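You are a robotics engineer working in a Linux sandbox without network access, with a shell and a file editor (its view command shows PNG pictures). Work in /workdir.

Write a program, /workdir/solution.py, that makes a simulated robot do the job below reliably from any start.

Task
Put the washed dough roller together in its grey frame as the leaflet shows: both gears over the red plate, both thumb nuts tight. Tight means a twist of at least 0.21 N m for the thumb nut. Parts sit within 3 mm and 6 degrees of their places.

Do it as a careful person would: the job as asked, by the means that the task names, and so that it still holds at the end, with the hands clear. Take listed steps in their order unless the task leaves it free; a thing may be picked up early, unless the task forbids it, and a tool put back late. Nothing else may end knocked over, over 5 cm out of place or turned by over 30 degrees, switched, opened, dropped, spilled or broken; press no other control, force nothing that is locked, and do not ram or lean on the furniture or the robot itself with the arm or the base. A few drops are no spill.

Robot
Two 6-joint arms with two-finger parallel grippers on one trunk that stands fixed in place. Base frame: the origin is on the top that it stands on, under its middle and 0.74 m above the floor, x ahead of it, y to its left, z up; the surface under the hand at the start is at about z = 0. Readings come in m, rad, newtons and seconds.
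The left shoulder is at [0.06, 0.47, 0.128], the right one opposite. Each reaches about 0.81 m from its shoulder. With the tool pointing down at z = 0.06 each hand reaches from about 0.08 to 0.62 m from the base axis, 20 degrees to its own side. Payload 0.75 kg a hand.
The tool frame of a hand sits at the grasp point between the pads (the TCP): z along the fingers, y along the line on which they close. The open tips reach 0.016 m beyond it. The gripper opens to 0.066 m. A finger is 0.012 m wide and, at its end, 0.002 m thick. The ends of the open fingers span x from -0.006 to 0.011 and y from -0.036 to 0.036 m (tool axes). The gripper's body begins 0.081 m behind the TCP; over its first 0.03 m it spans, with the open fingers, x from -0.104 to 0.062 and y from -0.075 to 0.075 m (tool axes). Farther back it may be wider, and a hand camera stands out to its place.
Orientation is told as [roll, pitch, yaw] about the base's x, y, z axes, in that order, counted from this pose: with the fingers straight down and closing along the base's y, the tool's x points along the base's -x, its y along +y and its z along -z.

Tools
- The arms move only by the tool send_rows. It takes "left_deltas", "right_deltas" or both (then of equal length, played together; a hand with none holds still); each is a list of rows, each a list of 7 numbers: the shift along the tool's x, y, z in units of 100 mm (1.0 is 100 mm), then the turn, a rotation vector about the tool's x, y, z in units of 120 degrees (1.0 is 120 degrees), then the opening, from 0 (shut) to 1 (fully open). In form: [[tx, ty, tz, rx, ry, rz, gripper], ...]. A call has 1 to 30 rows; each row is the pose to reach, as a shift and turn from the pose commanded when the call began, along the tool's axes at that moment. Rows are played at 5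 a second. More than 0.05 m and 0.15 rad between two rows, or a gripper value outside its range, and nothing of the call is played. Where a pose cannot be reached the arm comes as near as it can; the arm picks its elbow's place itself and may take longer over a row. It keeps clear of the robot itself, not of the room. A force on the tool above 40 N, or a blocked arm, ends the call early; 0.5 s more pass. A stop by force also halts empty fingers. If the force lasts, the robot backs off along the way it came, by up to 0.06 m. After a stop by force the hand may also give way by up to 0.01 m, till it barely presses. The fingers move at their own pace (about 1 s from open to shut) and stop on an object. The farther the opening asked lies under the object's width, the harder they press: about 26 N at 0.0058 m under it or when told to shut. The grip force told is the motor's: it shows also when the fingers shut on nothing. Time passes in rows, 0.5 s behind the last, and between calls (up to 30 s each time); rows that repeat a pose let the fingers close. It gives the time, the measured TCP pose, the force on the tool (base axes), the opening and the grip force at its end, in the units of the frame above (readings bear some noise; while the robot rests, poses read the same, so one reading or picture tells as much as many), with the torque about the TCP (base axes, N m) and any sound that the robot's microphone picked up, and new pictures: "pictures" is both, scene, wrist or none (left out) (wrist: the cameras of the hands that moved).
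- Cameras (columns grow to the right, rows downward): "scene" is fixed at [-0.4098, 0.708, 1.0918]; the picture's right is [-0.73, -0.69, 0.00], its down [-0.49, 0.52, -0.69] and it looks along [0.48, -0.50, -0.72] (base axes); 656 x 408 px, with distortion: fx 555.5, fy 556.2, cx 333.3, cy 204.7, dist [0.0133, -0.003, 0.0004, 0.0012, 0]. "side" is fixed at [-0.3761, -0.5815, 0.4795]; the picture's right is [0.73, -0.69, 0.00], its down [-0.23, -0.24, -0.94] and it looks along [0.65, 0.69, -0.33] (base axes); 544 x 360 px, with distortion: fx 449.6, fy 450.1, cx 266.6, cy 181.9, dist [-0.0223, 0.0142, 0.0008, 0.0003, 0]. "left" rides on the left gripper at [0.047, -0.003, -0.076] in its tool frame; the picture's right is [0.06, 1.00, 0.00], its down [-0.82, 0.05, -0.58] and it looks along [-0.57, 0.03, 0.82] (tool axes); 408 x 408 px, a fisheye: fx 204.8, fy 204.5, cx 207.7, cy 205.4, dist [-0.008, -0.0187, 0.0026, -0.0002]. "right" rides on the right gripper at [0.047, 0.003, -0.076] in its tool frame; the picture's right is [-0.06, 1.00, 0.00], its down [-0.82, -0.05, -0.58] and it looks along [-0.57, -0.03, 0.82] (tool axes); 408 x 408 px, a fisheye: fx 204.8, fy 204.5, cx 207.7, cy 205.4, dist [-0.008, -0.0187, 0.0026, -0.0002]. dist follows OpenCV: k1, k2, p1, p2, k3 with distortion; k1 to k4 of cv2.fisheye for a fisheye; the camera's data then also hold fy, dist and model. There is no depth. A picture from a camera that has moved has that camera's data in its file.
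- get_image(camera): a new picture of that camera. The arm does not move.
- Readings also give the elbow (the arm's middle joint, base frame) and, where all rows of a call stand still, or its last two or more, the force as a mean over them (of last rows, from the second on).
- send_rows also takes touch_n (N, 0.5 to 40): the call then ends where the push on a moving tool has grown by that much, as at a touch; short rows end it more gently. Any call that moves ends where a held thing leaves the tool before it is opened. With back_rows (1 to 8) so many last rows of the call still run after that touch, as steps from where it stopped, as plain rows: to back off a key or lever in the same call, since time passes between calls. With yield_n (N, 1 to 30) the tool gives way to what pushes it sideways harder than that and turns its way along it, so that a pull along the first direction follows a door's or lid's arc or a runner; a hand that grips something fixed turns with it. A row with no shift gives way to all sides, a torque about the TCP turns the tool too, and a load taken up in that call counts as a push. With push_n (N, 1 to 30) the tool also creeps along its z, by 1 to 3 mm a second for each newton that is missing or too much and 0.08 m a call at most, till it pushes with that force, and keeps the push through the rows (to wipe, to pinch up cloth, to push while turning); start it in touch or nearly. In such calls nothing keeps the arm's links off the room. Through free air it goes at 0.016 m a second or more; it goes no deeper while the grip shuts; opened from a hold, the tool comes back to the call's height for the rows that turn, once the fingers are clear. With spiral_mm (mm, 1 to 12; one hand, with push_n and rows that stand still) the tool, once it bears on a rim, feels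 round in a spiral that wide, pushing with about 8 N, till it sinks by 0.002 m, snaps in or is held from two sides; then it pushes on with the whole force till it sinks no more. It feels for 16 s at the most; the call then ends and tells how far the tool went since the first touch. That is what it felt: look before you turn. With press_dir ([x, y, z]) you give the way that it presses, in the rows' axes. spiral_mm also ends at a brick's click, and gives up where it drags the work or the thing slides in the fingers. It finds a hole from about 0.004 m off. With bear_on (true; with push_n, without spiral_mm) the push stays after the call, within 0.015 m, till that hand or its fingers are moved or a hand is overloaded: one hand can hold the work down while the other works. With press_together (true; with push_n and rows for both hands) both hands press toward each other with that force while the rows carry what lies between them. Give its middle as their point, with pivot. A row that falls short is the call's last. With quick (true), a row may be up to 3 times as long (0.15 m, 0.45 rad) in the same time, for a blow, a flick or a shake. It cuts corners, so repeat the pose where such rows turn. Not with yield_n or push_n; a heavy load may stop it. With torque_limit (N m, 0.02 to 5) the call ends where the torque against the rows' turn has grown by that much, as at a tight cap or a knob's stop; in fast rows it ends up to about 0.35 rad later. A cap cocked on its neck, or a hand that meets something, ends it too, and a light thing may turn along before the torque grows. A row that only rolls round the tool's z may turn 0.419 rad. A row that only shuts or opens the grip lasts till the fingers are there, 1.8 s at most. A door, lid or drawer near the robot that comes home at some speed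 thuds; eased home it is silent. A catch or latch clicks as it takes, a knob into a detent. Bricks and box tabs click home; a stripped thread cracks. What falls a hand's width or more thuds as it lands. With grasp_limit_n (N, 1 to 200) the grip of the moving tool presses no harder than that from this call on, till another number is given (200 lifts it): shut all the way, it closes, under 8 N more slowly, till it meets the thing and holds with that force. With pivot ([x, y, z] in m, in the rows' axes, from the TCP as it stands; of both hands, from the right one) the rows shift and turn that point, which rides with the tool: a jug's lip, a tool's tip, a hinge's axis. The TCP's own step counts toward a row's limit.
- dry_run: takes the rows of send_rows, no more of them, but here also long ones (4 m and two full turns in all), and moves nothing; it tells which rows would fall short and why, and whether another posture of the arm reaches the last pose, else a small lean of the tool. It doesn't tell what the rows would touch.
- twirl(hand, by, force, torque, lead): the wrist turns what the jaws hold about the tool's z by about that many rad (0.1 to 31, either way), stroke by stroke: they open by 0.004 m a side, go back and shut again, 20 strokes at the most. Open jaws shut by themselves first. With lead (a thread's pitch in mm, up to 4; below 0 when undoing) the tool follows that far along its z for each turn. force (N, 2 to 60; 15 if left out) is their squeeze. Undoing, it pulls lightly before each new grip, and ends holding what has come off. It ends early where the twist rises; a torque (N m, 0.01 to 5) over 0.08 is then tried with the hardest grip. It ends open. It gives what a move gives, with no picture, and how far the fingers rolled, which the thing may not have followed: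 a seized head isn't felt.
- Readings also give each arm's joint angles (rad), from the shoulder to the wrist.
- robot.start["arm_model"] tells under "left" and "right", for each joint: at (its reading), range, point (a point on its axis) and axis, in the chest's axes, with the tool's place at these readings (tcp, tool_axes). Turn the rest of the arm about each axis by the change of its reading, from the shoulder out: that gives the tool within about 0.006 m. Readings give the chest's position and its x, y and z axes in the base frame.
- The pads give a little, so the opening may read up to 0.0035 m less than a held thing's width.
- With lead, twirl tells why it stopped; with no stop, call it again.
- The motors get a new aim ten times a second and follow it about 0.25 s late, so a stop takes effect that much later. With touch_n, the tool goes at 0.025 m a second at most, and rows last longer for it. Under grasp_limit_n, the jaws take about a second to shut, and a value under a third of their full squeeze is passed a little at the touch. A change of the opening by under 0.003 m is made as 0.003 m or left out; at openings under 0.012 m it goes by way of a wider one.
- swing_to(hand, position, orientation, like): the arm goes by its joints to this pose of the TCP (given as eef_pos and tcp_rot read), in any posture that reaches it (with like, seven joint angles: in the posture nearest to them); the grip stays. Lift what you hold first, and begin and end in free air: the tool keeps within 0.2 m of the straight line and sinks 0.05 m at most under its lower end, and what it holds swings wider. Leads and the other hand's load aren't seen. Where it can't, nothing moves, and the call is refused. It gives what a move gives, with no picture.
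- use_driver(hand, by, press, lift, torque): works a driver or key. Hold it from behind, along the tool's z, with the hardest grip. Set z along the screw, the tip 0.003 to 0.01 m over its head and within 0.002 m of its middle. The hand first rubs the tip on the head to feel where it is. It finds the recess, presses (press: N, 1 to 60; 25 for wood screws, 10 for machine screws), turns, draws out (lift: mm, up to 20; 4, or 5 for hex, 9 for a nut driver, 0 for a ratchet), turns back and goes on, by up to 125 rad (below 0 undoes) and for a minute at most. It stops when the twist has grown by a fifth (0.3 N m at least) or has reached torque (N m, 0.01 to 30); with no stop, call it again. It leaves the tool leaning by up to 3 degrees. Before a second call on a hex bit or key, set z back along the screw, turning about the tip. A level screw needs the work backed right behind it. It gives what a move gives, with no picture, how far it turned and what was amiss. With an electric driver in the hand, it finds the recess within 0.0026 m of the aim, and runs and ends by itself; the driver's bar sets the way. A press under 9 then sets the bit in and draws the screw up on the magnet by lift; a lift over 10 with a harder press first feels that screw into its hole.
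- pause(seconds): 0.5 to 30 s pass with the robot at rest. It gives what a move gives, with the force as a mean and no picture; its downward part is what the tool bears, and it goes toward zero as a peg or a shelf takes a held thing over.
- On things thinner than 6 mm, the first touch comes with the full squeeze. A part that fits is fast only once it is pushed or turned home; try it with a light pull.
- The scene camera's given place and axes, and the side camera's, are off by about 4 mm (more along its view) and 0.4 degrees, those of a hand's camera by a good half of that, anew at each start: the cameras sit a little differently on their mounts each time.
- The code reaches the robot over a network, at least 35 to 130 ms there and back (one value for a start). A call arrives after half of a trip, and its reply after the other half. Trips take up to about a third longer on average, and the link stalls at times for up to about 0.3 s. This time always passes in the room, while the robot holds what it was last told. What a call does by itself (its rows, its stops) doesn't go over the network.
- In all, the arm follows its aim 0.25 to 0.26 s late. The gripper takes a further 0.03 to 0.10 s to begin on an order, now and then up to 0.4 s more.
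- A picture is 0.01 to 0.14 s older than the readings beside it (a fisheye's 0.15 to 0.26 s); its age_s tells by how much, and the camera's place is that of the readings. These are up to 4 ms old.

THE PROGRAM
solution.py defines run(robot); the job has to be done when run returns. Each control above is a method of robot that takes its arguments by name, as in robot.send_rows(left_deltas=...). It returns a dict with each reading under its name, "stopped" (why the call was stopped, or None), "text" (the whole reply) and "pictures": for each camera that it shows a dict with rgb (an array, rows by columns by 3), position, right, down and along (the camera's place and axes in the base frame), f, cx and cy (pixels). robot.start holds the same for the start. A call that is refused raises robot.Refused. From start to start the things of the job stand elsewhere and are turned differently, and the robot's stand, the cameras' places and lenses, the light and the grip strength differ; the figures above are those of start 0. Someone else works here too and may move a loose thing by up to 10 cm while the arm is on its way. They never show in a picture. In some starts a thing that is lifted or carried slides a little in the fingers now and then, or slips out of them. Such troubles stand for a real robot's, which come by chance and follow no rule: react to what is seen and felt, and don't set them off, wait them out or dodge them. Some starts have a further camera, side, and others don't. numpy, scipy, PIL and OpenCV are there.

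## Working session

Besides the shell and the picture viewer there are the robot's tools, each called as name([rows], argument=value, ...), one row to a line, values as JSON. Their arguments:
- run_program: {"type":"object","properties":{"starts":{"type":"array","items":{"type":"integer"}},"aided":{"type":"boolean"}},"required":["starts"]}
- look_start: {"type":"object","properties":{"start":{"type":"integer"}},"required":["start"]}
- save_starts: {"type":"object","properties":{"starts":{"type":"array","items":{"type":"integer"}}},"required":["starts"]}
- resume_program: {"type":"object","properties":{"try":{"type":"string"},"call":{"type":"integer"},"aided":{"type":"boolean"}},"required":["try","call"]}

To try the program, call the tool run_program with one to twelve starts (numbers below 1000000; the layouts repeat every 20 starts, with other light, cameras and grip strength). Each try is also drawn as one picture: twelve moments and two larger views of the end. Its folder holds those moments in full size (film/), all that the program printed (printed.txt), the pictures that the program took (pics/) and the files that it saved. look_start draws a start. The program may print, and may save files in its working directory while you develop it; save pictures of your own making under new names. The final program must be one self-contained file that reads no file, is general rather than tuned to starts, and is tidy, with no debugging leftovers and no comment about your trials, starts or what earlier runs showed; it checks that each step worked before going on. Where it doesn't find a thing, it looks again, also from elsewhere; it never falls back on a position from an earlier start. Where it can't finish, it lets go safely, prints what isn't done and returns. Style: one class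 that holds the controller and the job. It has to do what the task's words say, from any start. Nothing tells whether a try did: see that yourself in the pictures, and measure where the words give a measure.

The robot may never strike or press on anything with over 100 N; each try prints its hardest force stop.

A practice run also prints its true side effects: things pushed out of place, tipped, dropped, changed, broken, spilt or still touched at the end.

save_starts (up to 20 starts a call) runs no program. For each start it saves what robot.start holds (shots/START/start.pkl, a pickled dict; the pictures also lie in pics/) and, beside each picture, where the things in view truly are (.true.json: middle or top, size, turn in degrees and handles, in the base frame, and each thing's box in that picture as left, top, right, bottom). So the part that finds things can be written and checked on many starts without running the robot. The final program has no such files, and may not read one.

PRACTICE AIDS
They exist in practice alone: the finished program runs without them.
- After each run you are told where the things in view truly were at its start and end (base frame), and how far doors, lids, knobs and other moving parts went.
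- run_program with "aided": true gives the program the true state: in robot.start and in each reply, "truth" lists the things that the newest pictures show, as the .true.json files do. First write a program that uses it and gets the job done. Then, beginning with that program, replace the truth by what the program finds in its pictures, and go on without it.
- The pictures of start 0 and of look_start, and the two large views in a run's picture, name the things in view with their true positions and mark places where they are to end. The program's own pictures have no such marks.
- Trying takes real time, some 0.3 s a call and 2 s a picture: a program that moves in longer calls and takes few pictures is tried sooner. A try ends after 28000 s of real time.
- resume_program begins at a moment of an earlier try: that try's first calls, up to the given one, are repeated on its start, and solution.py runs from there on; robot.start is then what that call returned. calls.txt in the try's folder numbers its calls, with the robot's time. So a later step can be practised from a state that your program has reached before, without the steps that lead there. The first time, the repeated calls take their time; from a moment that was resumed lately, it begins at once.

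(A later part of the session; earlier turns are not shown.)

```bash
cd /workdir && sed -n 330,600p src/e_job.py; cat dev/devtail.py dev/lib.py dev/show.py build.py
```

```text
                          if norm(apply(part.pose, part.kind.patch.centre) - middle) > 0.022]
            self.loose.append(Bunch(kind=kind, pose=found.pose, score=found.score,
                                    span=norm(found.pose[:3, 3] - view.pose[:3, 3])))

    def look_from(self, arm, x, y, z, yaw, pitch):
        """The view from one of an arm's looking places, or None if the hand can't go there."""
        tool = hand_pose([x, y * arm.outward, z], -arm.outward * yaw * DEG, pitch * DEG)
        if strain(arm, tool) < np.inf and clearance(apply(tool, hand_points(arm.width)), self.obstacles()) > 0.025:
            self.travel(arm, tool)
            return self.look(arm)
        return None

    def search(self, kind):
        """Looks over the table again, until all parts of a kind that are still wanted have been seen."""
        self.loose = [part for part in self.loose if part.kind is not kind]
        for arm, place in itertools.product(sorted(self.arms, key=lambda arm: arm.parked), LATER_LOOKS + FIRST_LOOKS):
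            view = self.look_from(arm, *place)
            if view is not None:
                self.notice(view)
            if sum(part.kind is kind for part in self.loose) >= self.wanting(kind):
                break

    def survey(self):
        """Calibrates both arms on the frame and lists all that lies on the table."""
        for arm in self.arms:
            views = []
            for place in FIRST_LOOKS + LATER_LOOKS:
                view = self.look_from(arm, *place) if self.leaflet is not None or place[0] < 0.3 else None
                if view is None:
                    continue
                self.sight_frame(arm, view)
                if sum(sighting.arm is arm for sighting in self.sightings) < 3:
                    views.append(view)
                    continue
                if self.leaflet is None:
                    for earlier in views:
                        earlier.pose = true_camera(arm, earlier.q, arm.errors)
                    self.find_leaflet(views + [view])
                self.notice(view)
            if sum(sighting.arm is arm for sighting in self.sightings) < 3:
                raise RuntimeError('the frame was not found')
        report_survey(self)  #D

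    # ------------------------------------------------------------ planning

    def ways_to_hold(self, kind, pose, things, rise, drops=(0.0,)):
        """For each arm and grasp that suits a part at a pose: its cost, the part's turn and its drop."""
        ways = {}
        for arm, (index, grasp) in itertools.product(self.arms, enumerate(kind.grasps)):
            for count, alike in enumerate(kind.alike):
                tool = pose @ alike @ grasp.tool
                cost = max(strain(arm, tool), strain(arm, raised(tool, rise))) + kind.lean_cost * count
                for drop, room in itertools.product(drops, (JAW_ROOM, JAW_ROOM / 2)):
                    least = ways[arm.name, index].cost if (arm.name, index) in ways else np.inf
                    total = cost + drop / (4 * MM) + 3 * (room < JAW_ROOM)
                    if total < least:
                        total += crowding(raised(tool, drop), grasp.width + room, things)
                    if total < least:
                        ways[arm.name, index] = Bunch(arm=arm, grasp=grasp, cost=total, alike=alike, drop=drop,
                                                      room=room)
        return ways

    def best_pair(self, picks, places):
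        """The cheapest grasp that serves at both ends of a move."""
        plans = [Bunch(pick=picks[key], place=places[key],
                       cost=picks[key].cost + places[key].cost + picks[key].grasp.cost)
                 for key in picks if key in places]
        return min(plans, key=lambda plan: plan.cost, default=None)

    def relay(self, part, picks, places):
        """A move to a free spot on the table from which the part can go straight to its seat."""
        kind, things = part.kind, self.obstacles(part)
        spots = [np.array([x, y, 0]) for x in np.arange(0.1, 0.5, 0.02) for y in np.arange(-0.3, 0.31, 0.02)]
        reach = norm(kind.shape.half[:2])
        ring_points = cylinder(reach / MM, 5, 30) * MM
        room = [clearance(np.vstack([ring_points, ring_points * [0.5, 0.5, 1]]) + spot, things, 0.06)
                for spot in spots]
        remote = [max(norm(spot[:2] - arm.shoulder[:2]) for arm in self.arms) for spot in spots]
        order = sorted((k for k in range(len(spots)) if room[k] > 0.008), key=lambda k: remote[k] - 3 * room[k])
        best, tried = None, []
        for spot in (spots[k] for k in order):
            if len(tried) >= (3 if best and best.cost < 15 else 12):
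                break
            if any(norm(spot - other) < 0.05 for other in tried):
                continue
            tried.append(spot)
            for yaw in kind.yaws[::4]:
                pose = rigid(spot, Z * yaw) @ kind.rests[0]
                there = self.ways_to_hold(kind, pose, things, LOOK_HEIGHT)
                plan, onward = self.best_pair(picks, there), self.best_pair(there, places)
                if plan and onward and (best is None or plan.cost + onward.cost < best.cost):
                    best = Bunch(pick=plan.pick, place=plan.place, cost=plan.cost + onward.cost, spot=pose)
        return best

    def plan(self, kind):
        """The next move for a kind of part: straight to a seat if that is easy, else to a better spot."""
        seats = [seat for seat in kind.seats if not any(part.seat is seat for part in self.seated)]
        parts = sorted((part for part in self.loose if part.kind is kind), key=lambda part: -part.score)[:len(seats)]
        picks = [self.ways_to_hold(kind, part.pose, self.obstacles(part), LOOK_HEIGHT) for part in parts]
        places = [self.ways_to_hold(kind, self.frame @ seat, self.obstacles(), kind.hover, kind.drops)
                  for seat in seats]
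        direct = {(p, s): self.best_pair(picks[p], places[s]) for p in range(len(parts)) for s in range(len(seats))}
        costs = {key: min(plan.cost, 60) if plan else 60 for key, plan in direct.items()}
        for p, s in sorted(costs, key=lambda key: (costs[key] + costs.get((1 - key[0], 1 - key[1]), 0), costs[key])):
            plan = direct[p, s]
            if plan:
                plan.spot = None
            if costs[p, s] > 22:
                other = self.relay(parts[p], picks[p], places[s])
                if other and other.cost + 10 < (plan.cost if plan else np.inf):
                    plan = other
            if plan:
                plan.part, plan.seat = parts[p], seats[s]
                log('PLAN', kind.name, plan.pick.arm.name, 'from', parts[p].pose[:2, 3] / MM, 'to', seats[s][:2, 3] / MM, 'via', None if plan.spot is None else plan.spot[:2, 3] / MM, 'cost %.1f=%.1f+%.1f+%.1f' % (plan.cost, plan.pick.cost, plan.place.cost, plan.pick.grasp.cost), 'tilt', round(np.degrees(np.arccos(-plan.pick.grasp.tool[2, 2]))), 'drop', plan.place.drop / MM)  #D
                return plan
        log('NO PLAN', kind.name, len(parts), [len(p) for p in picks], [len(p) for p in places])  #D
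        return None

    # ------------------------------------------------------------ picking up

    def see_held(self, arm, view, hiders):
        """Measures the part in the hand, and tells whether it is still there."""
        kind, pinch = arm.part.kind, arm.tool @ rigid(PINCH)
        pose = arm.tool @ arm.held
        found = match(view, kind, pose, HELD_SLACK, hiders, pinch, spreads=(3, 2.5, 2, 1.5, 1.2, 1, 0.8, 0.8))
        slides = [about(pinch, rigid([x * MM, 0, z * MM], Y * tilt * DEG)) @ pose
                  for x in range(-6, 7, 3) for z in range(-3, 13, 3) for tilt in range(-20, 21, 5)]
        for _, guess, _ in rank(view, kind.shape, slides, hiders, blur=2.5, alike=True)[:3]:
            other = match(view, kind, guess, HELD_SLACK, hiders, pinch, spreads=(4, 3, 2, 1.5, 1.2, 1, 0.8, 0.8))
            if other.quality > found.quality + 0.04:
                found = other
        found.motion = found.pose @ inverse(pose)  #D
        log('  held', round(found.quality, 2), round(found.filled, 2), round(found.shown, 2), twist(inverse(pinch) @ found.motion @ pinch) / ([MM] * 3 + [DEG] * 3), 'w', arm.width / MM)  #D
        snap('held', view, [(kind.shape, found.pose)])  #D
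        if found.quality < 0.4:
            return False
        arm.held = inverse(arm.tool) @ found.pose
        return True

    def pick_up(self, plan):
        """Looks at the part from close by, grips it, lifts it and measures it in the hand."""
        part, arm, grasp = plan.part, plan.pick.arm, plan.pick.grasp
        expected = part.pose
        arm.grip = 1.0
        self.travel(arm, raised(expected @ plan.pick.alike @ grasp.tool, LOOK_HEIGHT))
        self.notice(self.look(arm), 0.26, part)
        moved = twist(inverse(expected) @ part.pose)
        log('  close look', round(part.score, 2), moved / ([MM] * 3 + [DEG] * 3), 'z', part.pose[2, 3] / MM)  #D
        if not any(other is part for other in self.loose):
            return False
        pose = part.pose @ plan.pick.alike
        goal = pose @ grasp.tool
        arm.grip = (grasp.width + plan.pick.room) / FULL_OPENING
        self.line(arm, raised(goal, LOOK_HEIGHT * 0.8))
        self.line(arm, raised(goal, 5 * MM))
        self.settle(arm, goal, PINCH, [1.5 * MM] * 2 + [1.2 * MM] + [1.5 * DEG] * 3, 5)
        self.set_jaws(arm, 0)
        log('  gripped', arm.width / MM, self.miss(arm, goal, PINCH) / ([MM] * 3 + [DEG] * 3))  #D
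        if not -6 * MM < arm.width - grasp.width < 3 * MM:
            self.set_jaws(arm, max(arm.width, grasp.width) + plan.pick.room)
            self.line(arm, raised(goal, LOOK_HEIGHT))
            return False
        self.unlist(part)
        shift = (inverse(arm.tool) @ goal)[:3, 3] * [1, 0, 1]
        arm.part, arm.held = part, rigid(shift) @ inverse(grasp.tool)
        self.line(arm, raised(arm.tool, LOOK_HEIGHT))
        if self.see_held(arm, self.look(arm), self.scenery()):
            return True
        raise RuntimeError('lost the part')

    def let_go(self, arm, room, rise):
        """Opens the jaws a little and draws the hand up."""
        self.set_jaws(arm, arm.width + room + 2 * MM)
        part, arm.part = arm.part, None
        part.pose = arm.tool @ arm.held
        self.line(arm, raised(arm.tool, rise))
        return part

    def set_down(self, arm, pose):
        """Stands the held part on the table."""
        goal = pose @ inverse(arm.held)
        self.travel(arm, raised(goal, LOOK_HEIGHT))
        self.line(arm, raised(goal, 6 * MM))
        self.line(arm, raised(goal, -4 * MM), 3 * MM, free=False)
        log('  set down', self.miss(arm, goal, PINCH) / ([MM] * 3 + [DEG] * 3))  #D
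        part = self.let_go(arm, JAW_ROOM, LOOK_HEIGHT)
        part.pose, part.span = pose, 0.3
        self.loose.append(part)

    # ------------------------------------------------------------ setting in

    def aim_at_seat(self, arm, seat):
        """The tool pose that seats the held part, from one picture of both the part and the frame."""
        view = self.look(arm)
        if not self.see_held(arm, view, self.fixtures()):
            raise RuntimeError('lost the part')
        hiders = self.scenery()[1:] + [(arm.part.kind.body, arm.tool @ arm.held)]
        found = self.fit_frame(view, self.frame, hiders)
        log('  frame', round(found.quality, 2), round(found.shown, 2), twist(inverse(seat) @ inverse(self.frame) @ found.pose @ seat) / ([MM] * 3 + [DEG] * 3))  #D
        snap('seat', view, [(FRAME, found.pose), (arm.part.kind.shape, arm.tool @ arm.held)], hiders)  #D
        return (found.pose if found.quality > 0.4 else self.frame) @ seat @ inverse(arm.held)

    def set_in(self, arm, plan):
        """Brings the held part into its seat."""
        kind, seat = arm.part.kind, plan.seat @ plan.place.alike
        self.travel(arm, raised(self.frame @ seat @ inverse(arm.held), kind.hover))
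        checkpoint(self, 'set_in', plan)  #D
        goal = self.aim_at_seat(arm, seat)
        if kind.hover - kind.entry > 0.03:
            self.line(arm, raised(goal, kind.entry + 12 * MM))
            goal = self.aim_at_seat(arm, seat)
        foot = arm.held[:3, 3]
        for attempt in range(6):
            self.line(arm, raised(goal, kind.entry + 4 * MM))
            self.settle(arm, raised(goal, kind.entry + 4 * MM), foot, [0.6 * MM] * 2 + [2 * MM] + [DEG] * 2 + [0.5 * DEG])
            self.line(arm, raised(goal, max(kind.entry - 12 * MM, -4 * MM)), 3 * MM, free=False)
            miss = self.miss(arm, goal, foot)
            log('  entered', miss / ([MM] * 3 + [DEG] * 3), 'entry', kind.entry / MM)  #D
            if -miss[2] < kind.entry - 5 * MM or kind.spin == 2:
                break
            self.line(arm, raised(goal, kind.entry + 10 * MM), free=False)
            goal = self.aim_at_seat(arm, seat)
            foot = arm.held[:3, 3]
        if kind.spin == 2:
            checkpoint(self, 'screw', plan)  #D
            for call in range(4):
                self.command(arm, 'twirl', hand=arm.name, by=31, force=15, torque=0.3, lead=1.25)
                log('  twirl', notes(self.text), self.miss(arm, goal, foot) / MM)  #D
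            arm.aim_known = False
        else:
            outward = self.frame[:3, 0] * (np.sign(plan.seat[0, 3]) or 1.0)
            lean = 1.5 * MM * (abs(plan.seat[0, 3]) > 0)
            if kind.entry > 0.03:
                self.line(arm, rigid(outward * lean) @ raised(goal, max(plan.place.drop, 9 * MM)), 8 * MM, free=False)
            for shift in (lean, 3.5 * MM, -3.5 * MM, 5 * MM, -5 * MM, 5 * MM):
                if plan.place.drop:
                    break
                self.line(arm, rigid(outward * shift) @ raised(goal, -4 * MM), 4 * MM, free=False)
                log('  pressed', shift / MM, self.miss(arm, goal, foot) / ([MM] * 3 + [DEG] * 3))  #D
                if -self.miss(arm, goal, foot)[2] < 1.6 * MM:
                    break
        log('  seated', self.miss(arm, goal, foot) / ([MM] * 3 + [DEG] * 3))  #D
        part = self.let_go(arm, plan.place.room, kind.hover - plan.place.drop)
        part.pose, part.seat = self.frame @ plan.seat, plan.seat
        self.seated.append(part)

    def run(self):
        if self.frame is None:  #D
            self.survey()
        for kind in STEPS:
            for attempt in range(10):
                if not self.wanting(kind):
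                    break
                checkpoint(self, 'plan', None)  #D
                plan = self.plan(kind)
                if plan is None:
                    self.search(kind)
                    plan = self.plan(kind)
                if plan is None:
                    raise RuntimeError('no way to fit the ' + kind.name)
                if self.pick_up(plan):
                    if plan.spot is None:
                        self.set_in(plan.pick.arm, plan)
                    else:
                        self.set_down(plan.pick.arm, plan.spot @ plan.place.alike)
        for arm in self.arms:
            self.park(arm)


def run(robot):
    Assembler(robot).run()


# ================================================================ DEV ONLY
import pickle, time, traceback, re, os, sys, ctypes, glob
np.set_printoptions(suppress=True, precision=1, linewidth=200, sign=' ')
for _l in glob.glob(os.path.dirname(np.__file__) + '/../*.libs/*openblas*'):
    for _n in ('scipy_openblas_set_num_threads64_', 'scipy_openblas_set_num_threads', 'openblas_set_num_threads64_', 'openblas_set_num_threads'):
        try: getattr(ctypes.CDLL(_l), _n)(1)
        except Exception: pass
DEV = Bunch(calls=0, notes=[], snaps=[], out=None, pic=None, t0=time.process_time(), truth=None, log=[], npic=0, clock=0)
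_SHAPES = {id(FRAME): 'FRAME', id(LEAFLET): 'LEAFLET', id(LEAFLET_STAND): 'LEAFLET_STAND', id(REST): 'REST'}
for _i, _k in enumerate(STEPS):
    _SHAPES[id(_k.body)] = f'STEPS[{_i}].body'; _SHAPES[id(_k.shape)] = f'STEPS[{_i}].shape'
def log(*a):
    s = ' '.join(('%.1f' % x) if isinstance(x, float) and abs(x) > 1 else str(x) for x in a)
    s = re.sub(r'np\.float\d\d\(([^)]*)\)', r'\1', s); s = re.sub(r'(?<=\S)  +', ' ', s).replace('array', '')
    if DEV.out: DEV.out.write(f'{DEV.calls:3d} p{DEV.npic:<3d}{s}\n'); DEV.out.flush()
    else: print(s)
def notes(text): return ' | '.join(l for l in text.split('\n') if not re.match(r'(clock|left_|right_|chest|(left|right) joints allow)', l))[:600]
def note(tag, **k): DEV.notes.append(dict(k, tag=tag, call=DEV.calls))
def snap(tag, view, things, hiders=()):
    enc = lambda L: [(_SHAPES[id(s)], p) for s, p in L]
    DEV.snaps.append(dict(tag=tag, call=DEV.calls, pic=DEV.npic, pose=view.pose, fingers=[p for s, p in view.fingers], things=enc(things), hiders=enc(hiders)))
def _ids():
    d = {}
    for i, k in enumerate(STEPS):
        d[id(k)] = f'STEPS[{i}]'
        for j, s in enumerate(k.seats): d[id(s)] = f'STEPS[{i}].seats[{j}]'
    return d
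def checkpoint(job, tag, extra):
    if not DEV.out: return
    ids = _ids()
    with open(f'state_{DEV.calls}_{tag}.pkl', 'wb') as f:
        p = pickle.Pickler(f); p.persistent_id = lambda o: ids.get(id(o))
        p.dump(({k: v for k, v in vars(job).items() if k != 'robot'}, tag, extra))
    log('CHECKPOINT', tag, 'cpu %.0f clock %.0f' % (time.process_time() - DEV.t0, DEV.clock))
def restore(path, robot=None):
    with open(path, 'rb') as f:
        u = pickle.Unpickler(f); u.persistent_load = lambda s: eval(s); state, tag, extra = u.load()
    job = Assembler.__new__(Assembler); vars(job).update(state); job.robot = robot
    return job, tag, extra
def report_survey(job):
    log('frame', twist(job.frame) * 1e3, 'rms', np.sqrt((job.cal_residual ** 2).mean(1)))
    for a in job.arms: log('errors', a.name, a.errors * 1e3)
    for p in sorted(job.loose, key=lambda p: p.kind.name):
        m = apply(p.pose, p.kind.shape.centre); e = ''
        T = [t for t in DEV.truth.values() if t['name'] == p.kind.name]
        if T: e = min((m - t['centre'] for t in T), key=norm) / MM
        log('  loose', p.kind.name, m / MM, round(p.score, 2), round(p.span, 2), e)
class Proxy:
    def __init__(s, r): s.r = r; s.start = r.start; s.Refused = r.Refused; DEV.truth = {}; s.keep('start', {}, r.start)
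    def keep(s, name, k, r):
        for t in r.get('truth') or []: DEV.truth[t['name'], tuple(np.round(t['centre'], 2))] = t
        DEV.clock = r.get('clock', DEV.clock)
        pics = {c: dict(p, rgb=cv2.imencode('.png', np.asarray(p['rgb']))[1]) for c, p in (r.get('pictures') or {}).items()}
        if name == 'get_image': DEV.npic += 1
        DEV.log.append((name, k, dict(r, pictures=pics)))
        n = notes(r.get('text', ''))
        if n and name not in ('get_image', 'start', 'twirl') and DEV.out: log('   >', name, n)
    def __getattr__(s, name):
        def call(**k):
            DEV.calls += 1
            r = getattr(s.r, name)(**k); s.keep(name, k, r); return r
        return call
RESUME = None
def run(robot):
    DEV.out = open('log.txt', 'w'); robot = Proxy(robot)
    try:
        if RESUME:
            job, tag, extra = restore(RESUME, robot); DEV.calls = int(os.path.basename(RESUME).split('_')[1]); job.take_reading(robot.start)
            if os.path.exists('/workdir/dev/hook.py') and HOOK:
                exec(open('/workdir/dev/hook.py').read(), globals()); hook(job, tag, extra); return
            if tag != 'plan': job.set_in(extra.pick.arm, extra)
        else: job = Assembler(robot)
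        job.run()
    except Exception:
        log(traceback.format_exc()); print(traceback.format_exc()[-400:])
    finally:
        pickle.dump(dict(log=DEV.log, notes=DEV.notes, snaps=DEV.snaps), open('dev.pkl', 'wb'))
        print('calls', DEV.calls, 'pics', DEV.npic, 'cpu %.0f' % (time.process_time() - DEV.t0))
HOOK = False
"""dev access to the final-style sources"""
import sys,glob,os,pickle,json,time
_src=''.join(open(f).read() for f in sorted(glob.glob('/workdir/src/[a-z]_*.py')))
_src+=open('/workdir/dev/devtail.py').read()
open('/tmp/all_src.py','w').write(_src)
exec(compile(_src,'/tmp/all_src.py','exec'))
np.set_printoptions(suppress=True,precision=2,linewidth=170)
def shot(n): return pickle.load(open(f'/workdir/shots/{n}/start.pkl','rb'))
def truth(n): return json.load(open(f'/workdir/shots/{n}/all.json'))
def overlay(view,things=(),scale=2,gamma=.7,hiders=(),pts=(),label=None,box_=None):
    im=(255*(np.clip(view.rgb,0,255)/255)**gamma).astype(np.uint8)
    im=cv2.resize(im,None,fx=scale,fy=scale,interpolation=cv2.INTER_CUBIC)
    cols=[(255,0,0),(0,255,255),(255,0,255),(0,255,0),(255,255,0),(0,0,255)]
    P=[apply(p,s.points[visible_edges(view,s,p,[h for h in hiders if h[1] is not p],700)[0]]) for s,p in things]+list(pts)
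    for i,X_ in enumerate(P):
        if len(X_):
            for u in (project(view,X_)+.5)*scale-.5:
                if abs(u).max()<9999: cv2.circle(im,(int(u[0]*8),int(u[1]*8)),max(1,int(scale*2.5)),cols[i%6],-1,cv2.LINE_AA,3)
    if box_ is not None:
        x0,y0,x1,y1=[int(v*scale) for v in box_]; im=np.ascontiguousarray(im[y0:y1,x0:x1])
    if label is not None: cv2.putText(im,str(label),(4,16),0,.55,(0,0,0),3); cv2.putText(im,str(label),(4,16),0,.55,(255,255,0),1)
    return im
def sheet(ims,fn='/workdir/v/a.png',cols=3,scale=1):
    h=max(i.shape[0] for i in ims); w=max(i.shape[1] for i in ims)
    o=[np.pad(i,((0,h-i.shape[0]),(0,w-i.shape[1]),(0,0))) for i in ims]
    while len(o)%cols: o.append(o[0]*0)
    im=np.vstack([np.hstack(o[i:i+cols]) for i in range(0,len(o),cols)])
    if scale!=1: im=cv2.resize(im,None,fx=scale,fy=scale,interpolation=cv2.INTER_AREA)
    cv2.imwrite(fn,im[:,:,::-1])

def rundir(r):
    return sorted(glob.glob(f'/workdir/runs/{int(r):03d}_*' if str(r).isdigit() else f'/workdir/runs/{r}'))[0]
def load(r):
    d=pickle.load(open(rundir(r)+'/dev.pkl','rb')); d['pics']=[None]+[next(iter(x['pictures'].values())) for n,k,x in d['log'] if n=='get_image']; return d
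def snapview(d,s):
    p=dict(d['pics'][s['pic']]); p['rgb']=cv2.imdecode(p['rgb'],1); v=make_view(p); v.pose=s['pose']
    v.fingers=list(zip([FINGERS[1],FINGERS[-1],RAIL],s['fingers'])); return v
def dec(L): return [(eval(n),p) for n,p in L]
"""show.py run pics(e.g. 3,5-9) [scale] [cols] [raw] [x0,y0,x1,y1]"""
from lib import *
d=load(sys.argv[1]); want=[]
for t in sys.argv[2].split(','):
    a=t.split('-'); want+=list(range(int(a[0]),int(a[-1])+1))
sc=float(sys.argv[3]) if len(sys.argv)>3 else 1.1; ims=[]
raw=len(sys.argv)>5 and sys.argv[5]=='raw'; bx=eval(sys.argv[6]) if len(sys.argv)>6 else None
for n in want:
    S=[s for s in d['snaps'] if s['pic']==n]
    if S:
        s=S[-1]; ims.append(overlay(snapview(d,s),[] if raw else dec(s['things']),sc,hiders=dec(s['hiders']),label=f"p{n} c{s['call']} {s['tag']}",box_=bx))
    elif n<len(d['pics']):
        p=dict(d['pics'][n]); p['rgb']=cv2.imdecode(p['rgb'],1); ims.append(overlay(make_view(p),[],sc,label=f'p{n}',box_=bx))
sheet(ims,cols=int(sys.argv[4]) if len(sys.argv)>4 else 4)
"""python build.py dev [state.pkl [hook]] | final"""
import sys,glob,re
src=''.join(open(f).read() for f in sorted(glob.glob('/workdir/src/[a-z]_*.py')))
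if sys.argv[1]=='dev':
    src+=open('/workdir/dev/devtail.py').read()
    if len(sys.argv)>2: src+=f'RESUME = {glob.glob(sys.argv[2])[0]!r}\n'
    if len(sys.argv)>3: src+='HOOK = True\n'
else:
    src=''.join(l for l in src.splitlines(True) if not l.rstrip().endswith('#D'))
compile(src,'solution.py','exec'); open('/workdir/solution.py','w').write(src); print(len(src.splitlines()),'lines')
```

```bash
cd /workdir && grep -v CHECKPOINT runs/008_start0/log.txt | cut -c1-420 | tail -n 62
```

```text
272 p52   frame 0.73 0.17 [-0.1 0.7 1.1 0.1 0.2 -0. ]
275 p52   settle 2 [ 0.3 -0.6 0.3 -0. -0.4 0.1]
276 p52   entered [-1. 0.8 0.7 0.1 0.1 0.1] entry 12.7
277 p52   pressed 0.0 [-0.7 0.4 1.3 -0.2 0.1 -0.2]
277 p52   seated [-0.7 0.4 1.3 -0.2 0.1 -0.2]
280 p52 PLAN bridge bar right from [416.8 -16.9] to [ 0. 0.] via None cost 0.7=0.4+0.1+0.2 tilt 10 drop 0.0
282 p53   close look 0.61 [-0.6 -0.3 -0.7 0.4 0.3 0.2] z -0.9076254950264677
287 p53   settle 3 [ 0. 1.1 -0.6 -0.1 -0. -0.1]
289 p53   gripped 27.5 [-0.1 1.5 0.5 0.1 -0. -0.1]
291 p54   held 0.8 0.3 0.76 [ 0.9 0.3 -1.5 -0.1 -0.2 0.2] w 27.5
293 p55   held 0.82 0.51 0.75 [-0.1 -0.1 -0.1 0.1 0.2 -0. ] w 27.5
293 p55   frame 0.77 0.1 [ 0.3 1.2 -0. 0.1 -0. 0. ]
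295 p55   settle 1 [-0.2 0.3 0.3 0.1 0. 0. ]
296 p55   entered [ 0.8 -0.3 -18.3 0. -0.1 0. ] entry 28.0
297 p55   pressed 0.0 [-0. -1. 0.2 -0.1 -0.1 -0.1]
297 p55   seated [-0. -1. 0.2 -0.1 -0.1 -0.1]
300 p55 PLAN thumb nut right from [ 192.5 -165. ] to [ 65. 27.] via None cost 0.5=0.0+0.5+0.0 tilt 0 drop 0.0
302 p56   close look 0.78 [-0.3 0.2 -0.7 -0.1 0.1 -4.2] z -1.5
305 p56   settle 1 [-0.7 0.6 -0.1 0.4 -0.2 -0.1]
307 p56   gripped 27.2 [-1.7 1.1 -0.1 0.4 -0.2 -0.2]
309 p57   held 0.76 0.9 0.73 [ 0.1 0.2 -0.8 -0.1 1.3 -0. ] w 27.2
312 p58   held 0.78 0.93 0.72 [ 0.1 0. -0.3 0.5 0.9 -0. ] w 26.9
312 p58   frame 0.76 0.18 [-0.7 0.7 -0.9 -0.1 -0. -0.1]
316 p58   settle 3 [-0. -0.5 -0.3 -0.3 -0.3 0. ]
317 p58   entered [-0.1 -0.1 -8.7 -0.4 0.1 0. ] entry 16.0
318 p58 STOP twirl the grip shut on nothing fingers rolled: 4.747 | strokes: 5 | stopped: the grip shut on nothing
318 p58   twirl fingers rolled: 4.747 | strokes: 5 | stopped: the grip shut on nothing [ -2.8 19.6 19.9 -62.5 -40.6 -1791.1]
319 p58 STOP twirl the force on the tool passed its limit at 40 N (the readings are from after the stop); the commanded pose is now the measured one stops so far: 1, the hardest at 40 N | stopped: the force on the tool passed its limit at 40 N (the readings are from after the stop); the commanded pose is now the measured one | fingers rolled: 0.192 | strokes: 1
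319 p58   twirl stops so far: 1, the hardest at 40 N | stopped: the force on the tool passed its limit at 40 N (the readings are from after the stop); the commanded pose is now the measured one | fingers rolled: 0.192 | strokes: 1 [ -2.4 31. 20. -9.7 -99. -1350.5]
320 p58 STOP twirl the grip shut on nothing stops so far: 1, the hardest at 40 N | fingers rolled: 0.0 | strokes: 0 | stopped: the grip shut on nothing
320 p58   twirl stops so far: 1, the hardest at 40 N | fingers rolled: 0.0 | strokes: 0 | stopped: the grip shut on nothing [ 5.3 33.1 18.9 -5.1 -117. -1382.5]
321 p58 STOP twirl the jaws are shut, and hold nothing stops so far: 1, the hardest at 40 N | fingers rolled: 0.0 | strokes: 0 | stopped: the jaws are shut, and hold nothing
321 p58   twirl stops so far: 1, the hardest at 40 N | fingers rolled: 0.0 | strokes: 0 | stopped: the jaws are shut, and hold nothing [ 5.6 33.1 18.9 -5.1 -118.6 -1383.4]
321 p58   seated [ 5.6 33.1 18.9 -0.3 -6.8 -79.3]
322 p58    > send_rows stops so far: 1, the hardest at 40 N
323 p58    > send_rows stops so far: 1, the hardest at 40 N
324 p58    > send_rows stops so far: 1, the hardest at 40 N
324 p58 NO PLAN thumb nut 1 [0] [1]
325 p58    > swing_to stops so far: 1, the hardest at 40 N
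326 p58    > send_rows stops so far: 1, the hardest at 40 N
328 p59    > send_rows stops so far: 1, the hardest at 40 N
330 p60    > send_rows stops so far: 1, the hardest at 40 N
332 p61    > send_rows stops so far: 1, the hardest at 40 N
334 p62    > send_rows stops so far: 1, the hardest at 40 N
336 p63    > send_rows stops so far: 1, the hardest at 40 N
338 p64    > send_rows stops so far: 1, the hardest at 40 N
340 p65    > send_rows stops so far: 1, the hardest at 40 N
342 p66    > send_rows stops so far: 1, the hardest at 40 N
344 p67    > send_rows stops so far: 1, the hardest at 40 N
345 p67    > send_rows stops so far: 1, the hardest at 40 N
347 p68    > send_rows stops so far: 1, the hardest at 40 N
349 p69    > send_rows stops so far: 1, the hardest at 40 N
351 p70    > send_rows stops so far: 1, the hardest at 40 N
352 p71 NO PLAN thumb nut 1 [0] [1]
352 p71 Traceback (most recent call last):
  File "solution.py", line 1474, in run
    job.run()
    ~~~~~~~^^
  File "solution.py", line 1388, in run
    raise RuntimeError('no way to fit the ' + kind.name)
RuntimeError: no way to fit the thumb nut
```

```bash
cd /workdir && grep -h twirl runs/008_start1{0,6}/log.txt | cut -c1-520; grep -H "route short\|NO PLAN\|STOP" runs/008_start1{0,6}/log.txt | cut -c1-300
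```

```text
364 p65   twirl fingers rolled: 8.936 | strokes: 7 [ 0.1 -1.6 -6.2 -96.3 8.1 -1442.3]
365 p65   twirl fingers rolled: 8.552 | strokes: 7 [ -0.5 -1.5 -4.8 -88. 9.2 -1311.1]
366 p65   twirl fingers rolled: 3.229 | strokes: 4 [ 0.9 -0.6 0.6 -68.3 0.1 -931.8]
367 p65 STOP twirl the force on the tool changed by as much as was asked; the commanded pose is now the measured one stopped: the force on the tool changed by as much as was asked; the commanded pose is now the measured one | fingers rolled: 2.042 | strokes: 3
367 p65   twirl stopped: the force on the tool changed by as much as was asked; the commanded pose is now the measured one | fingers rolled: 2.042 | strokes: 3 [ -5. 1.2 -43.1 -61.6 -8.6 -927.9]
387 p68 STOP twirl the arm has no room for the strokes fingers rolled: 4.067 | strokes: 5 | stopped: the arm has no room for the strokes
387 p68   twirl fingers rolled: 4.067 | strokes: 5 | stopped: the arm has no room for the strokes [ 0.9 -2. -16.2 52.1 50.6 -1965.9]
388 p68 STOP twirl the grip shut on nothing fingers rolled: 0.035 | strokes: 2 | stopped: the grip shut on nothing
388 p68   twirl fingers rolled: 0.035 | strokes: 2 | stopped: the grip shut on nothing [ 3.8 -1.9 -20. 64.8 61. -2293.2]
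389 p68 STOP twirl the jaws are shut, and hold nothing fingers rolled: 0.0 | strokes: 0 | stopped: the jaws are shut, and hold nothing
389 p68   twirl fingers rolled: 0.0 | strokes: 0 | stopped: the jaws are shut, and hold nothing [ 3.8 -1.9 -20. 64.8 61. -2293.2]
390 p68 STOP twirl the jaws are shut, and hold nothing fingers rolled: 0.0 | strokes: 0 | stopped: the jaws are shut, and hold nothing
390 p68   twirl fingers rolled: 0.0 | strokes: 0 | stopped: the jaws are shut, and hold nothing [ 3.8 -1.9 -20. 64.8 61. -2293.2]
295 p57 STOP twirl the arm has no room for the strokes fingers rolled: 4.765 | strokes: 5 | stopped: the arm has no room for the strokes
295 p57   twirl fingers rolled: 4.765 | strokes: 5 | stopped: the arm has no room for the strokes [ 0.6 1. -11.6 -77.7 -32.2 -1807.6]
296 p57 STOP twirl the arm has no room for the strokes fingers rolled: 2.321 | strokes: 4 | stopped: the arm has no room for the strokes
296 p57   twirl fingers rolled: 2.321 | strokes: 4 | stopped: the arm has no room for the strokes [ 0.8 1.5 -11.3 -63.5 -32.2 -1636.7]
297 p57 STOP twirl the arm has no room for the strokes fingers rolled: 3.735 | strokes: 5 | stopped: the arm has no room for the strokes
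297 p57   twirl fingers rolled: 3.735 | strokes: 5 | stopped: the arm has no room for the strokes [ 1.4 -1.9 -9.5 -72.2 -26.3 -1662.7]
298 p57 STOP twirl the arm has no room for the strokes fingers rolled: 1.745 | strokes: 4 | stopped: the arm has no room for the strokes
298 p57   twirl fingers rolled: 1.745 | strokes: 4 | stopped: the arm has no room for the strokes [ -0.1 -2.4 -7. -59.9 -15.4 -1209.9]
runs/008_start10/log.txt: 88 p26   route short by 5.8 ends [4.4, 12.0] gap 10.4
runs/008_start10/log.txt:178 p39   route short by 5.7 ends [13.1, 12.0] gap 10.4
runs/008_start10/log.txt:294 p55   route short by 7.2 ends [-2.7, 6.1] gap 5.3
runs/008_start10/log.txt:316 p58   route short by 22.0 ends [-0.2, 5.8] gap -0.7790607579754305
runs/008_start10/log.txt:328 p59   route short by 14.1 ends [12.4, 30.0] gap 12.4
runs/008_start10/log.txt:367 p65 STOP twirl the force on the tool changed by as much as was asked; the commanded pose is now the measured one stopped: the force on the tool changed by as much as was asked; the commanded pose is now the measured one | fingers rolled: 2.042 | strokes: 3
runs/008_start10/log.txt:387 p68 STOP twirl the arm has no room for the strokes fingers rolled: 4.067 | strokes: 5 | stopped: the arm has no room for the strokes
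runs/008_start10/log.txt:388 p68 STOP twirl the grip shut on nothing fingers rolled: 0.035 | strokes: 2 | stopped: the grip shut on nothing
runs/008_start10/log.txt:389 p68 STOP twirl the jaws are shut, and hold nothing fingers rolled: 0.0 | strokes: 0 | stopped: the jaws are shut, and hold nothing
runs/008_start10/log.txt:390 p68 STOP twirl the jaws are shut, and hold nothing fingers rolled: 0.0 | strokes: 0 | stopped: the jaws are shut, and hold nothing
runs/008_start16/log.txt: 93 p26   route short by 7.7 ends [5.6, 12.9] gap 8.7
runs/008_start16/log.txt:162 p37   route short by 7.5 ends [12.5, 13.0] gap 9.2
runs/008_start16/log.txt:194 p42   route short by 15.0 ends [30.0, 11.6] gap 11.6
runs/008_start16/log.txt:208 p44   route short by 14.1 ends [-2.5, 8.2] gap 7.7
runs/008_start16/log.txt:228 p47   route short by 4.9 ends [0.9, 5.7] gap 5.7
runs/008_start16/log.txt:247 p50   route short by 19.5 ends [-0.5, 6.3] gap -1.7
runs/008_start16/log.txt:295 p57 STOP twirl the arm has no room for the strokes fingers rolled: 4.765 | strokes: 5 | stopped: the arm has no room for the strokes
runs/008_start16/log.txt:296 p57 STOP twirl the arm has no room for the strokes fingers rolled: 2.321 | strokes: 4 | stopped: the arm has no room for the strokes
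runs/008_start16/log.txt:297 p57 STOP twirl the arm has no room for the strokes fingers rolled: 3.735 | strokes: 5 | stopped: the arm has no room for the strokes
runs/008_start16/log.txt:298 p57 STOP twirl the arm has no room for the strokes fingers rolled: 1.745 | strokes: 4 | stopped: the arm has no room for the strokes
runs/008_start16/log.txt:301 p57 STOP send_rows None right hand out of reach, approached as far as the arm can: row 4 (row 4: joint 6 at its end (1 is at the shoulder); short by 0.01 m and 0.035 rad)
runs/008_start16/log.txt:301 p57 NO PLAN thumb nut 1 [0] [1]
runs/008_start16/log.txt:325 p68 NO PLAN thumb nut 1 [0] [1]
```

```bash
cd /workdir && grep -v "CHECKPOINT\|> send_rows stops so far: [0-9]*, the hardest at [0-9]* N$\|> swing_to stops\|sight" runs/008_start17/log.txt | cut -c1-230 | head -n 130; ls runs/008_start17 | head -50; cat runs/008_start17/printed.txt
```

```text
  9 p3  leaflet [ 525. -43.7 2.6 -0.6 -1. -1529.5] [(0.54, 0.8), (0.67, 0.19), (0.47, 0.81)]
 13 p5    unlist upper bearing block [ 436.4 -251. ] 0.36 0.08 0.08
 30 p13   unlist lower bearing block [ 111.7 -105.1] 0.32 0.01 0.07
 40 p18 frame [ 288.4 -33.6 0. -0. -0. -1584.2] rms [ 12.9 11.8 11.4 12.4 7.2 5.9 6.8 4.8 4.4 2.5 5. 6. ]
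 40 p18 errors right [-0.7 -3.9 -0.6 65.2 14.3 32.8 -4.3 -0.4 -0.1 -0. -0. -0. 0.2 0.1 0.3]
 40 p18 errors left [ 2.4 -1.4 -2.4 -3.4 -28.8 -52.5 -1.6 -1.6 -0. -0. 0. 0. 0. -0.1 -0.3]
 40 p18   loose bridge bar [434.8 -39.8 2.7] 0.73 0.34 [ 20.8 -20.8 -3.3]
 40 p18   loose dough chute [ 206.2 -244.3 20.5] 0.51 0.27 [ 19.2 -25.3 3.5]
 40 p18   loose dough chute [ 481. 383.2 21.2] 0.72 0.3 [ 13. 0.2 4.2]
 40 p18   loose handwheel roller [ 155.8 247.6 28.8] 0.6 0.26 [13.8 -1.4 -7.2]
 40 p18   loose lower bearing block [ 289.6 -377.5 12.7] 0.68 0.43 [ 37.6 -27.5 3.7]
 40 p18   loose lower bearing block [ 265.2 -375.9 10.9] 0.68 0.29 [ 13.2 -25.9 1.9]
 40 p18   loose lower bearing block [108.8 -59.8 10. ] 0.58 0.34 [14.8 -0.8 1. ]
 40 p18   loose middle bearing block [ 431.6 -415.3 26.1] 0.71 0.4 [ 28.6 -22.3 5.1]
 40 p18   loose plain roller [ 241. 215.1 32.4] 0.53 0.33 [14. -1.9 -3.6]
 40 p18   loose thumb nut [ 345.1 -341.5 9.5] 0.74 0.27 [ 10.1 -22.5 1.5]
 40 p18   loose thumb nut [ 471.3 256.7 4.7] 0.79 0.3 [15.3 -1.3 -3.3]
 40 p18   loose upper bearing block [ 398.9 -253.6 11.4] 0.64 0.29 [ 4.9 -22.6 -7.6]
 40 p18   loose upper bearing block [ 25.7 -96.5 20. ] 0.52 0.39 [-368.3 134.5 1. ]
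 40 p18   loose upper bearing block [ 517.9 -344.4 20.5] 0.78 0.32 [ 8.9 -19.4 1.5]
 40 p18 PLAN lower bearing block right from [ 289.7 -377.5] to [ 65. 0.] via None cost 20.3=13.4+6.3+0.6 tilt 20 drop 24.0
 44 p19   unlist lower bearing block [ 289.7 -377.5] 0.36 0.08 0.13
 44 p19   unlist thumb nut [ 345.2 -341.6] 0.27 0.19 0.11
 44 p19   unlist lower bearing block [ 265.2 -375.9] 0.29 0.17 0.11
 44 p19   close look 0.68 [ 0. 0. 0. 0. 0. 0.] z 3.7
 44 p19 PLAN lower bearing block right from [108.9 -59.8] to [ 65. 0.] via None cost 8.7=2.5+3.6+2.6 tilt 40 drop 8.0
 44 p19   route short by 11.4 ends [3.1, 5.2] gap 3.1
 47 p20   unlist upper bearing block [ 25.9 -96.5] 0.12 0.0 0.03
 47 p20   close look 0.57 [ 8.4 5.8 11. -1. -0.1 0.3] z 11.9
 52 p20   settle 3 [-0.1 -0.5 -1. -0.5 0.4 0.1]
 54 p20   gripped 22.0 [-0.1 -0.7 -0.9 -0.5 0.4 -0. ]
 56 p21   held 0.74 0.76 0.85 [-2.7 0.2 6.8 -1.2 2.7 3.9] w 22.0
 56 p21   route short by 2.2 ends [-3.0, 8.1] gap -3.0
 59 p22   held 0.63 0.93 0.85 [-2.2 -0.5 1.4 2.2 21. -1.5] w 22.2
 59 p22   frame 0.31 0.42 [ 1.3 0.8 0.7 1. -0.5 -1.2]
 68 p22   settle 8 [ 5.1 -2.4 -6. -0.9 -0.3 -0.6]
 69 p22   entered [ 9. -1.5 -79.2 0.1 -1.8 0. ] entry 98.0
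 70 p22   seated [10.1 1.7 -8.1 0.6 -1.9 -0.5]
 73 p22 PLAN lower bearing block right from [ 246. -346.5] to [-65. 0.] via None cost 11.4=1.3+7.5+2.6 tilt 40 drop 28.0
 76 p23   unlist lower bearing block [ 246. -346.5] 0.5 0.84 0.45
 76 p23   close look 0.72 [ 0. 0. 0. 0. 0. 0.] z 2.2
 76 p23 PLAN lower bearing block right from [ 258.9 -350.3] to [-65. 0.] via None cost 14.3=4.3+7.5+2.6 tilt 40 drop 28.0
 78 p24   close look 0.8 [ 0.2 -0. -1.4 -0.9 0.3 -0.1] z 4.6
 81 p24   settle 1 [-1.3 0.3 0.2 0.1 0.2 0. ]
 83 p24   gripped 22.5 [-2.3 2. 0.4 0.1 0.2 0.5]
 85 p25   held 0.75 0.91 0.96 [ 0.4 -0.1 -2. 0.1 -0.4 0.3] w 22.5
 87 p26   held 0.74 0.93 0.91 [ 1.6 0.1 2.9 -0. -0.7 -0.3] w 22.5
 87 p26   frame 0.35 0.55 [-0.9 0.8 0.3 -0.3 -0.3 0.2]
 94 p26   settle 6 [-0.1 0. 0. -0.1 -0.4 0.2]
 95 p26   entered [ -2.3 -0.9 -101.3 -0.8 1.3 -0.3] entry 98.0
 97 p27   held 0.75 0.94 0.81 [ 0. -0.2 -0.3 0.6 -0.7 0.1] w 22.5
 97 p27   frame 0.35 0.51 [-0.5 1. 0.4 -0.5 -0.5 0.1]
103 p27   settle 5 [-0.2 0.1 0.2 0. -0.6 -0. ]
104 p27   entered [ -1.9 -1.3 -101.1 -0.6 1.4 -0.3] entry 98.0
106 p28   held 0.75 0.93 0.91 [ 0. -0.1 -0.5 0.5 -0.4 -0.1] w 22.5
106 p28   frame 0.38 0.53 [-0.4 2.2 -1.1 -0.1 -0.6 -0.4]
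109 p28   settle 2 [-0.3 -0.5 0.1 -0.2 0.4 -0.1]
110 p28   entered [ -3.6 -1. -101.2 -1.2 1.4 0.2] entry 98.0
112 p29   held 0.77 0.88 0.9 [-0.1 0.1 -0. -0.4 -0.2 0.1] w 22.5
112 p29   frame 0.35 0.54 [ 0. 2.4 -1.5 -0.1 -0.7 -0.6]
117 p29   settle 4 [ 0.3 -0.2 0.5 -0.3 -0.8 0.1]
118 p29   entered [ -1.3 -2.5 -101.2 -0.9 1.3 -0.4] entry 98.0
120 p30   held 0.77 0.94 0.87 [-0.1 -0.1 -0.1 0.5 -0.4 -0.2] w 22.5
120 p30   frame 0.34 0.51 [-0.9 0.3 0.5 -0.6 -0. 0.3]
125 p30   settle 4 [ 0.4 0.2 0. -0.1 -0.5 0.2]
126 p30   entered [ -2.8 -2.4 -101.1 -0.8 1.3 -0.2] entry 98.0
128 p31   held 0.77 0.94 0.86 [-0. 0. -0.2 0. -0.5 -0.1] w 22.5
128 p31   frame 0.35 0.52 [-1.7 -1.9 1.9 -0.1 -0.2 1.4]
133 p31   settle 4 [ 0.3 0.5 0. 0.3 -0.7 0. ]
134 p31   entered [ -2.8 -1.8 -101.2 -0.7 1.5 -0.3] entry 98.0
136 p32   held 0.77 0.93 0.91 [ 0.1 -0. -0.1 0. -0.1 0.1] w 22.5
136 p32   frame 0.33 0.52 [-1.8 -1.7 2.4 -0.1 0.1 0.9]
137 p32   seated [ -6.4 -5.1 -57.8 -1.1 2.5 -0.9]
140 p32 PLAN handwheel roller left from [ 162.1 260.7] to [ 0. 0.] via None cost 11.8=2.3+8.8+0.6 tilt 20 drop 0.0
144 p33   unlist handwheel roller [ 162.1 260.7] 0.62 0.4 0.43
144 p33   close look 0.6 [ 0. 0. 0. 0. 0. 0.] z 29.2
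144 p33 NO PLAN handwheel roller 0 [] [9]
147 p34 PLAN handwheel roller left from [ 162. 258.6] to [ 0. 0.] via None cost 9.4=0.0+8.8+0.6 tilt 20 drop 0.0
150 p35   close look 0.5 [ 0.3 -6.1 -2.8 0.1 0.1 0.1] z 33.3
154 p35   settle 2 [-0.4 1. -1. 0.2 0.1 0.2]
156 p35   gripped 39.3 [-0.2 1.1 -1.2 0.2 0.2 0.3]
158 p36   held 0.72 0.45 0.95 [-0.3 0.2 -1. -0.1 -0.2 -0.1] w 39.3
158 p36   route short by 6.8 ends [1.6, 11.7] gap 8.8
160 p37   held 0.67 0.27 0.95 [ 1.8 -0.1 -0.9 0.4 8.9 0.2] w 39.3
160 p37   frame 0.42 0.14 [ 1.3 1. -3.8 0.4 0.1 0.3]
161 p37    > send_rows stops so far: 1, the hardest at 53 N | stopped in row 9 (left hand): the force on the tool passed its limit at 53 N (the readings are from after the stop); the commanded pose is now the measured one
161 p37 STOP send_rows stopped in row 9 (left hand): the force on the tool passed its limit at 53 N (the readings are from after the stop); the commanded pose is now the measured one stops so far: 1, the hardest at 53 N | stopped 
162 p38   held 0.46 0.0 0.95 [-0.3 -0. -0.7 -0.3 -0.4 0.1] w 39.3
162 p38   frame 0.39 0.24 [-2.5 0.9 0.4 0.1 -0.1 0.1]
171 p38   settle 8 [ 5.8 1.8 -0.2 -1.3 -0.9 -0.4]
172 p38   entered [ 5.9 2.6 -8.4 0.6 -1.3 -0.3] entry 6.0
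174 p39   held 0.67 0.27 0.85 [-0.7 0.1 0. -0. -4.6 -0.2] w 39.3
174 p39   frame 0.41 0.47 [-0. -0.5 0.5 -0.2 -0.2 -1. ]
183 p39   settle 8 [ 6.5 3. 1.8 -0.2 -1.2 -0.9]
184 p39   entered [ 6. 5.3 -7.8 0.9 -1.2 -1.5] entry 6.0
186 p40   held 0.64 0.35 0.85 [-0.6 0.3 0. -0.3 -3.9 0. ] w 39.3
186 p40   frame 0.45 0.43 [-1. -1.1 0.5 0.4 -0.4 0. ]
195 p40   settle 8 [ 3.2 1. 0.7 -0.9 -0.5 -0.2]
196 p40   entered [ 3.2 4.2 -7.7 0.9 -0.9 -0.8] entry 6.0
198 p41   held 0.66 0.35 0.84 [-0.4 -0.2 -0.2 0.2 -3.8 0.2] w 39.3
198 p41   frame 0.41 0.44 [-0.3 -0.6 -0.3 0.2 -0. 0.3]
207 p41   settle 8 [ 2. 1. 0.3 -0.6 -0.2 -0.3]
208 p41   entered [ 2.1 3.3 -8.6 0.9 -0.4 -0.3] entry 6.0
210 p42   held 0.65 0.31 0.82 [-0.7 0.2 -0.2 -0.5 -4.3 -0.1] w 39.3
210 p42   frame 0.44 0.47 [-0.5 -1.3 -0.7 0.1 -0.2 0.3]
219 p42   settle 8 [ 1.4 0.3 0.7 -0.2 -1.1 -0.3]
220 p42   entered [ 0.8 2.8 -8.5 1.1 -0.4 -0.2] entry 6.0
222 p43   held 0.67 0.3 0.82 [-0.4 0. 0. 0.1 -4.2 -0.1] w 39.3
222 p43   frame 0.39 0.47 [-2. -0.4 0.6 0.4 0.1 0.1]
231 p43   settle 8 [ 2.2 1.5 0.8 -0.8 -0.4 -0.4]
232 p43   entered [ 2.2 2.8 -7.7 1. -0.3 -0.4] entry 6.0
234 p44   held 0.67 0.28 0.83 [-0.7 -0.1 0.1 -0.1 -4.4 -0.1] w 39.3
234 p44   frame 0.37 0.47 [-1.2 0.1 0.2 0.1 -0.6 0.1]
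235 p44   pressed 0.0 [ 2.2 3.7 -7.4 1.1 -0.5 -0.5]
236 p44   pressed 3.5 [ 2.1 4. -7.4 0.5 -0.6 -0.5]
237 p44   pressed -3.5 [ 2.4 3.7 -7.2 1.7 -0.1 -0.4]
238 p44    > send_rows stops so far: 2, the hardest at 53 N | stopped in row 5 (left hand): the force on the tool passed its limit at 40 N (the readings are from after the stop); the commanded pose is now the measured one
238 p44 STOP send_rows stopped in row 5 (left hand): the force on the tool passed its limit at 40 N (the readings are from after the stop); the commanded pose is now the measured one stops so far: 2, the hardest at 53 N | stopped 
238 p44   pressed 5.0 [ 2.2 4.1 -7.4 0.1 -0.6 -0.2]
239 p44   pressed -5.0 [ 2.5 -0.5 -7.1 1.5 0.2 -0.3]
240 p44   pressed 5.0 [ 2.3 4.4 -7.3 0.5 0. -0.4]
240 p44   seated [ 2.3 4.4 -7.3 0.5 0. -0.4]
243 p44 PLAN middle bearing block right from [ 285.2 -403.9] to [ 65. 0.] via None cost 4.0=0.0+4.0+0.0 tilt 0 drop 0.0
248 p45   unlist middle bearing block [ 431.6 -415.8] 0.18 0.16 0.03
248 p45   close look 0.71 [-1.9 -0.7 -1.4 0. -0. -0.7] z 1.3
250 p45   settle 0 [-0.4 0.4 -0.4 0.2 -1. -0.1]
252 p45   gripped 22.0 [-0.4 1.5 1. 0.6 -1.4 -0.1]
254 p46   held 0.75 0.82 0.94 [-1.9 -0.1 0.1 0.2 -1.2 -0.2] w 22.0
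256 p47   held 0.75 0.91 0.94 [ 0. 0. -0.4 -0.3 -0.6 0. ] w 22.0
256 p47   frame 0.39 0.58 [ 3. 2.6 2.9 0.5 -0.8 1.2]
calls.txt
dev.pkl
film
film.png
log.txt
pics
printed.txt
solution.py
state_140_plan.pkl
state_144_plan.pkl
state_159_set_in.pkl
state_243_plan.pkl
state_255_set_in.pkl
state_276_plan.pkl
state_290_set_in.pkl
state_40_plan.pkl
state_44_plan.pkl
state_58_set_in.pkl
state_73_plan.pkl
state_76_plan.pkl
state_86_set_in.pkl
 recent call last):
  File "solution.py", line 1474, in run
    job.run()
    ~~~~~~~^^
  File "solution.py", line 1391, in run
    self.set_in(plan.pick.arm, plan)
    ~~~~~~~~~~~^^^^^^^^^^^^^^^^^^^^^
  File "solution.py", line 1336, in set_in
    goal = self.aim_at_seat(arm, seat)
  File "solution.py", line 1324, in aim_at_seat
    raise RuntimeError('lost the part')
RuntimeError: lost the part

calls 291 pics 50 cpu 37
```

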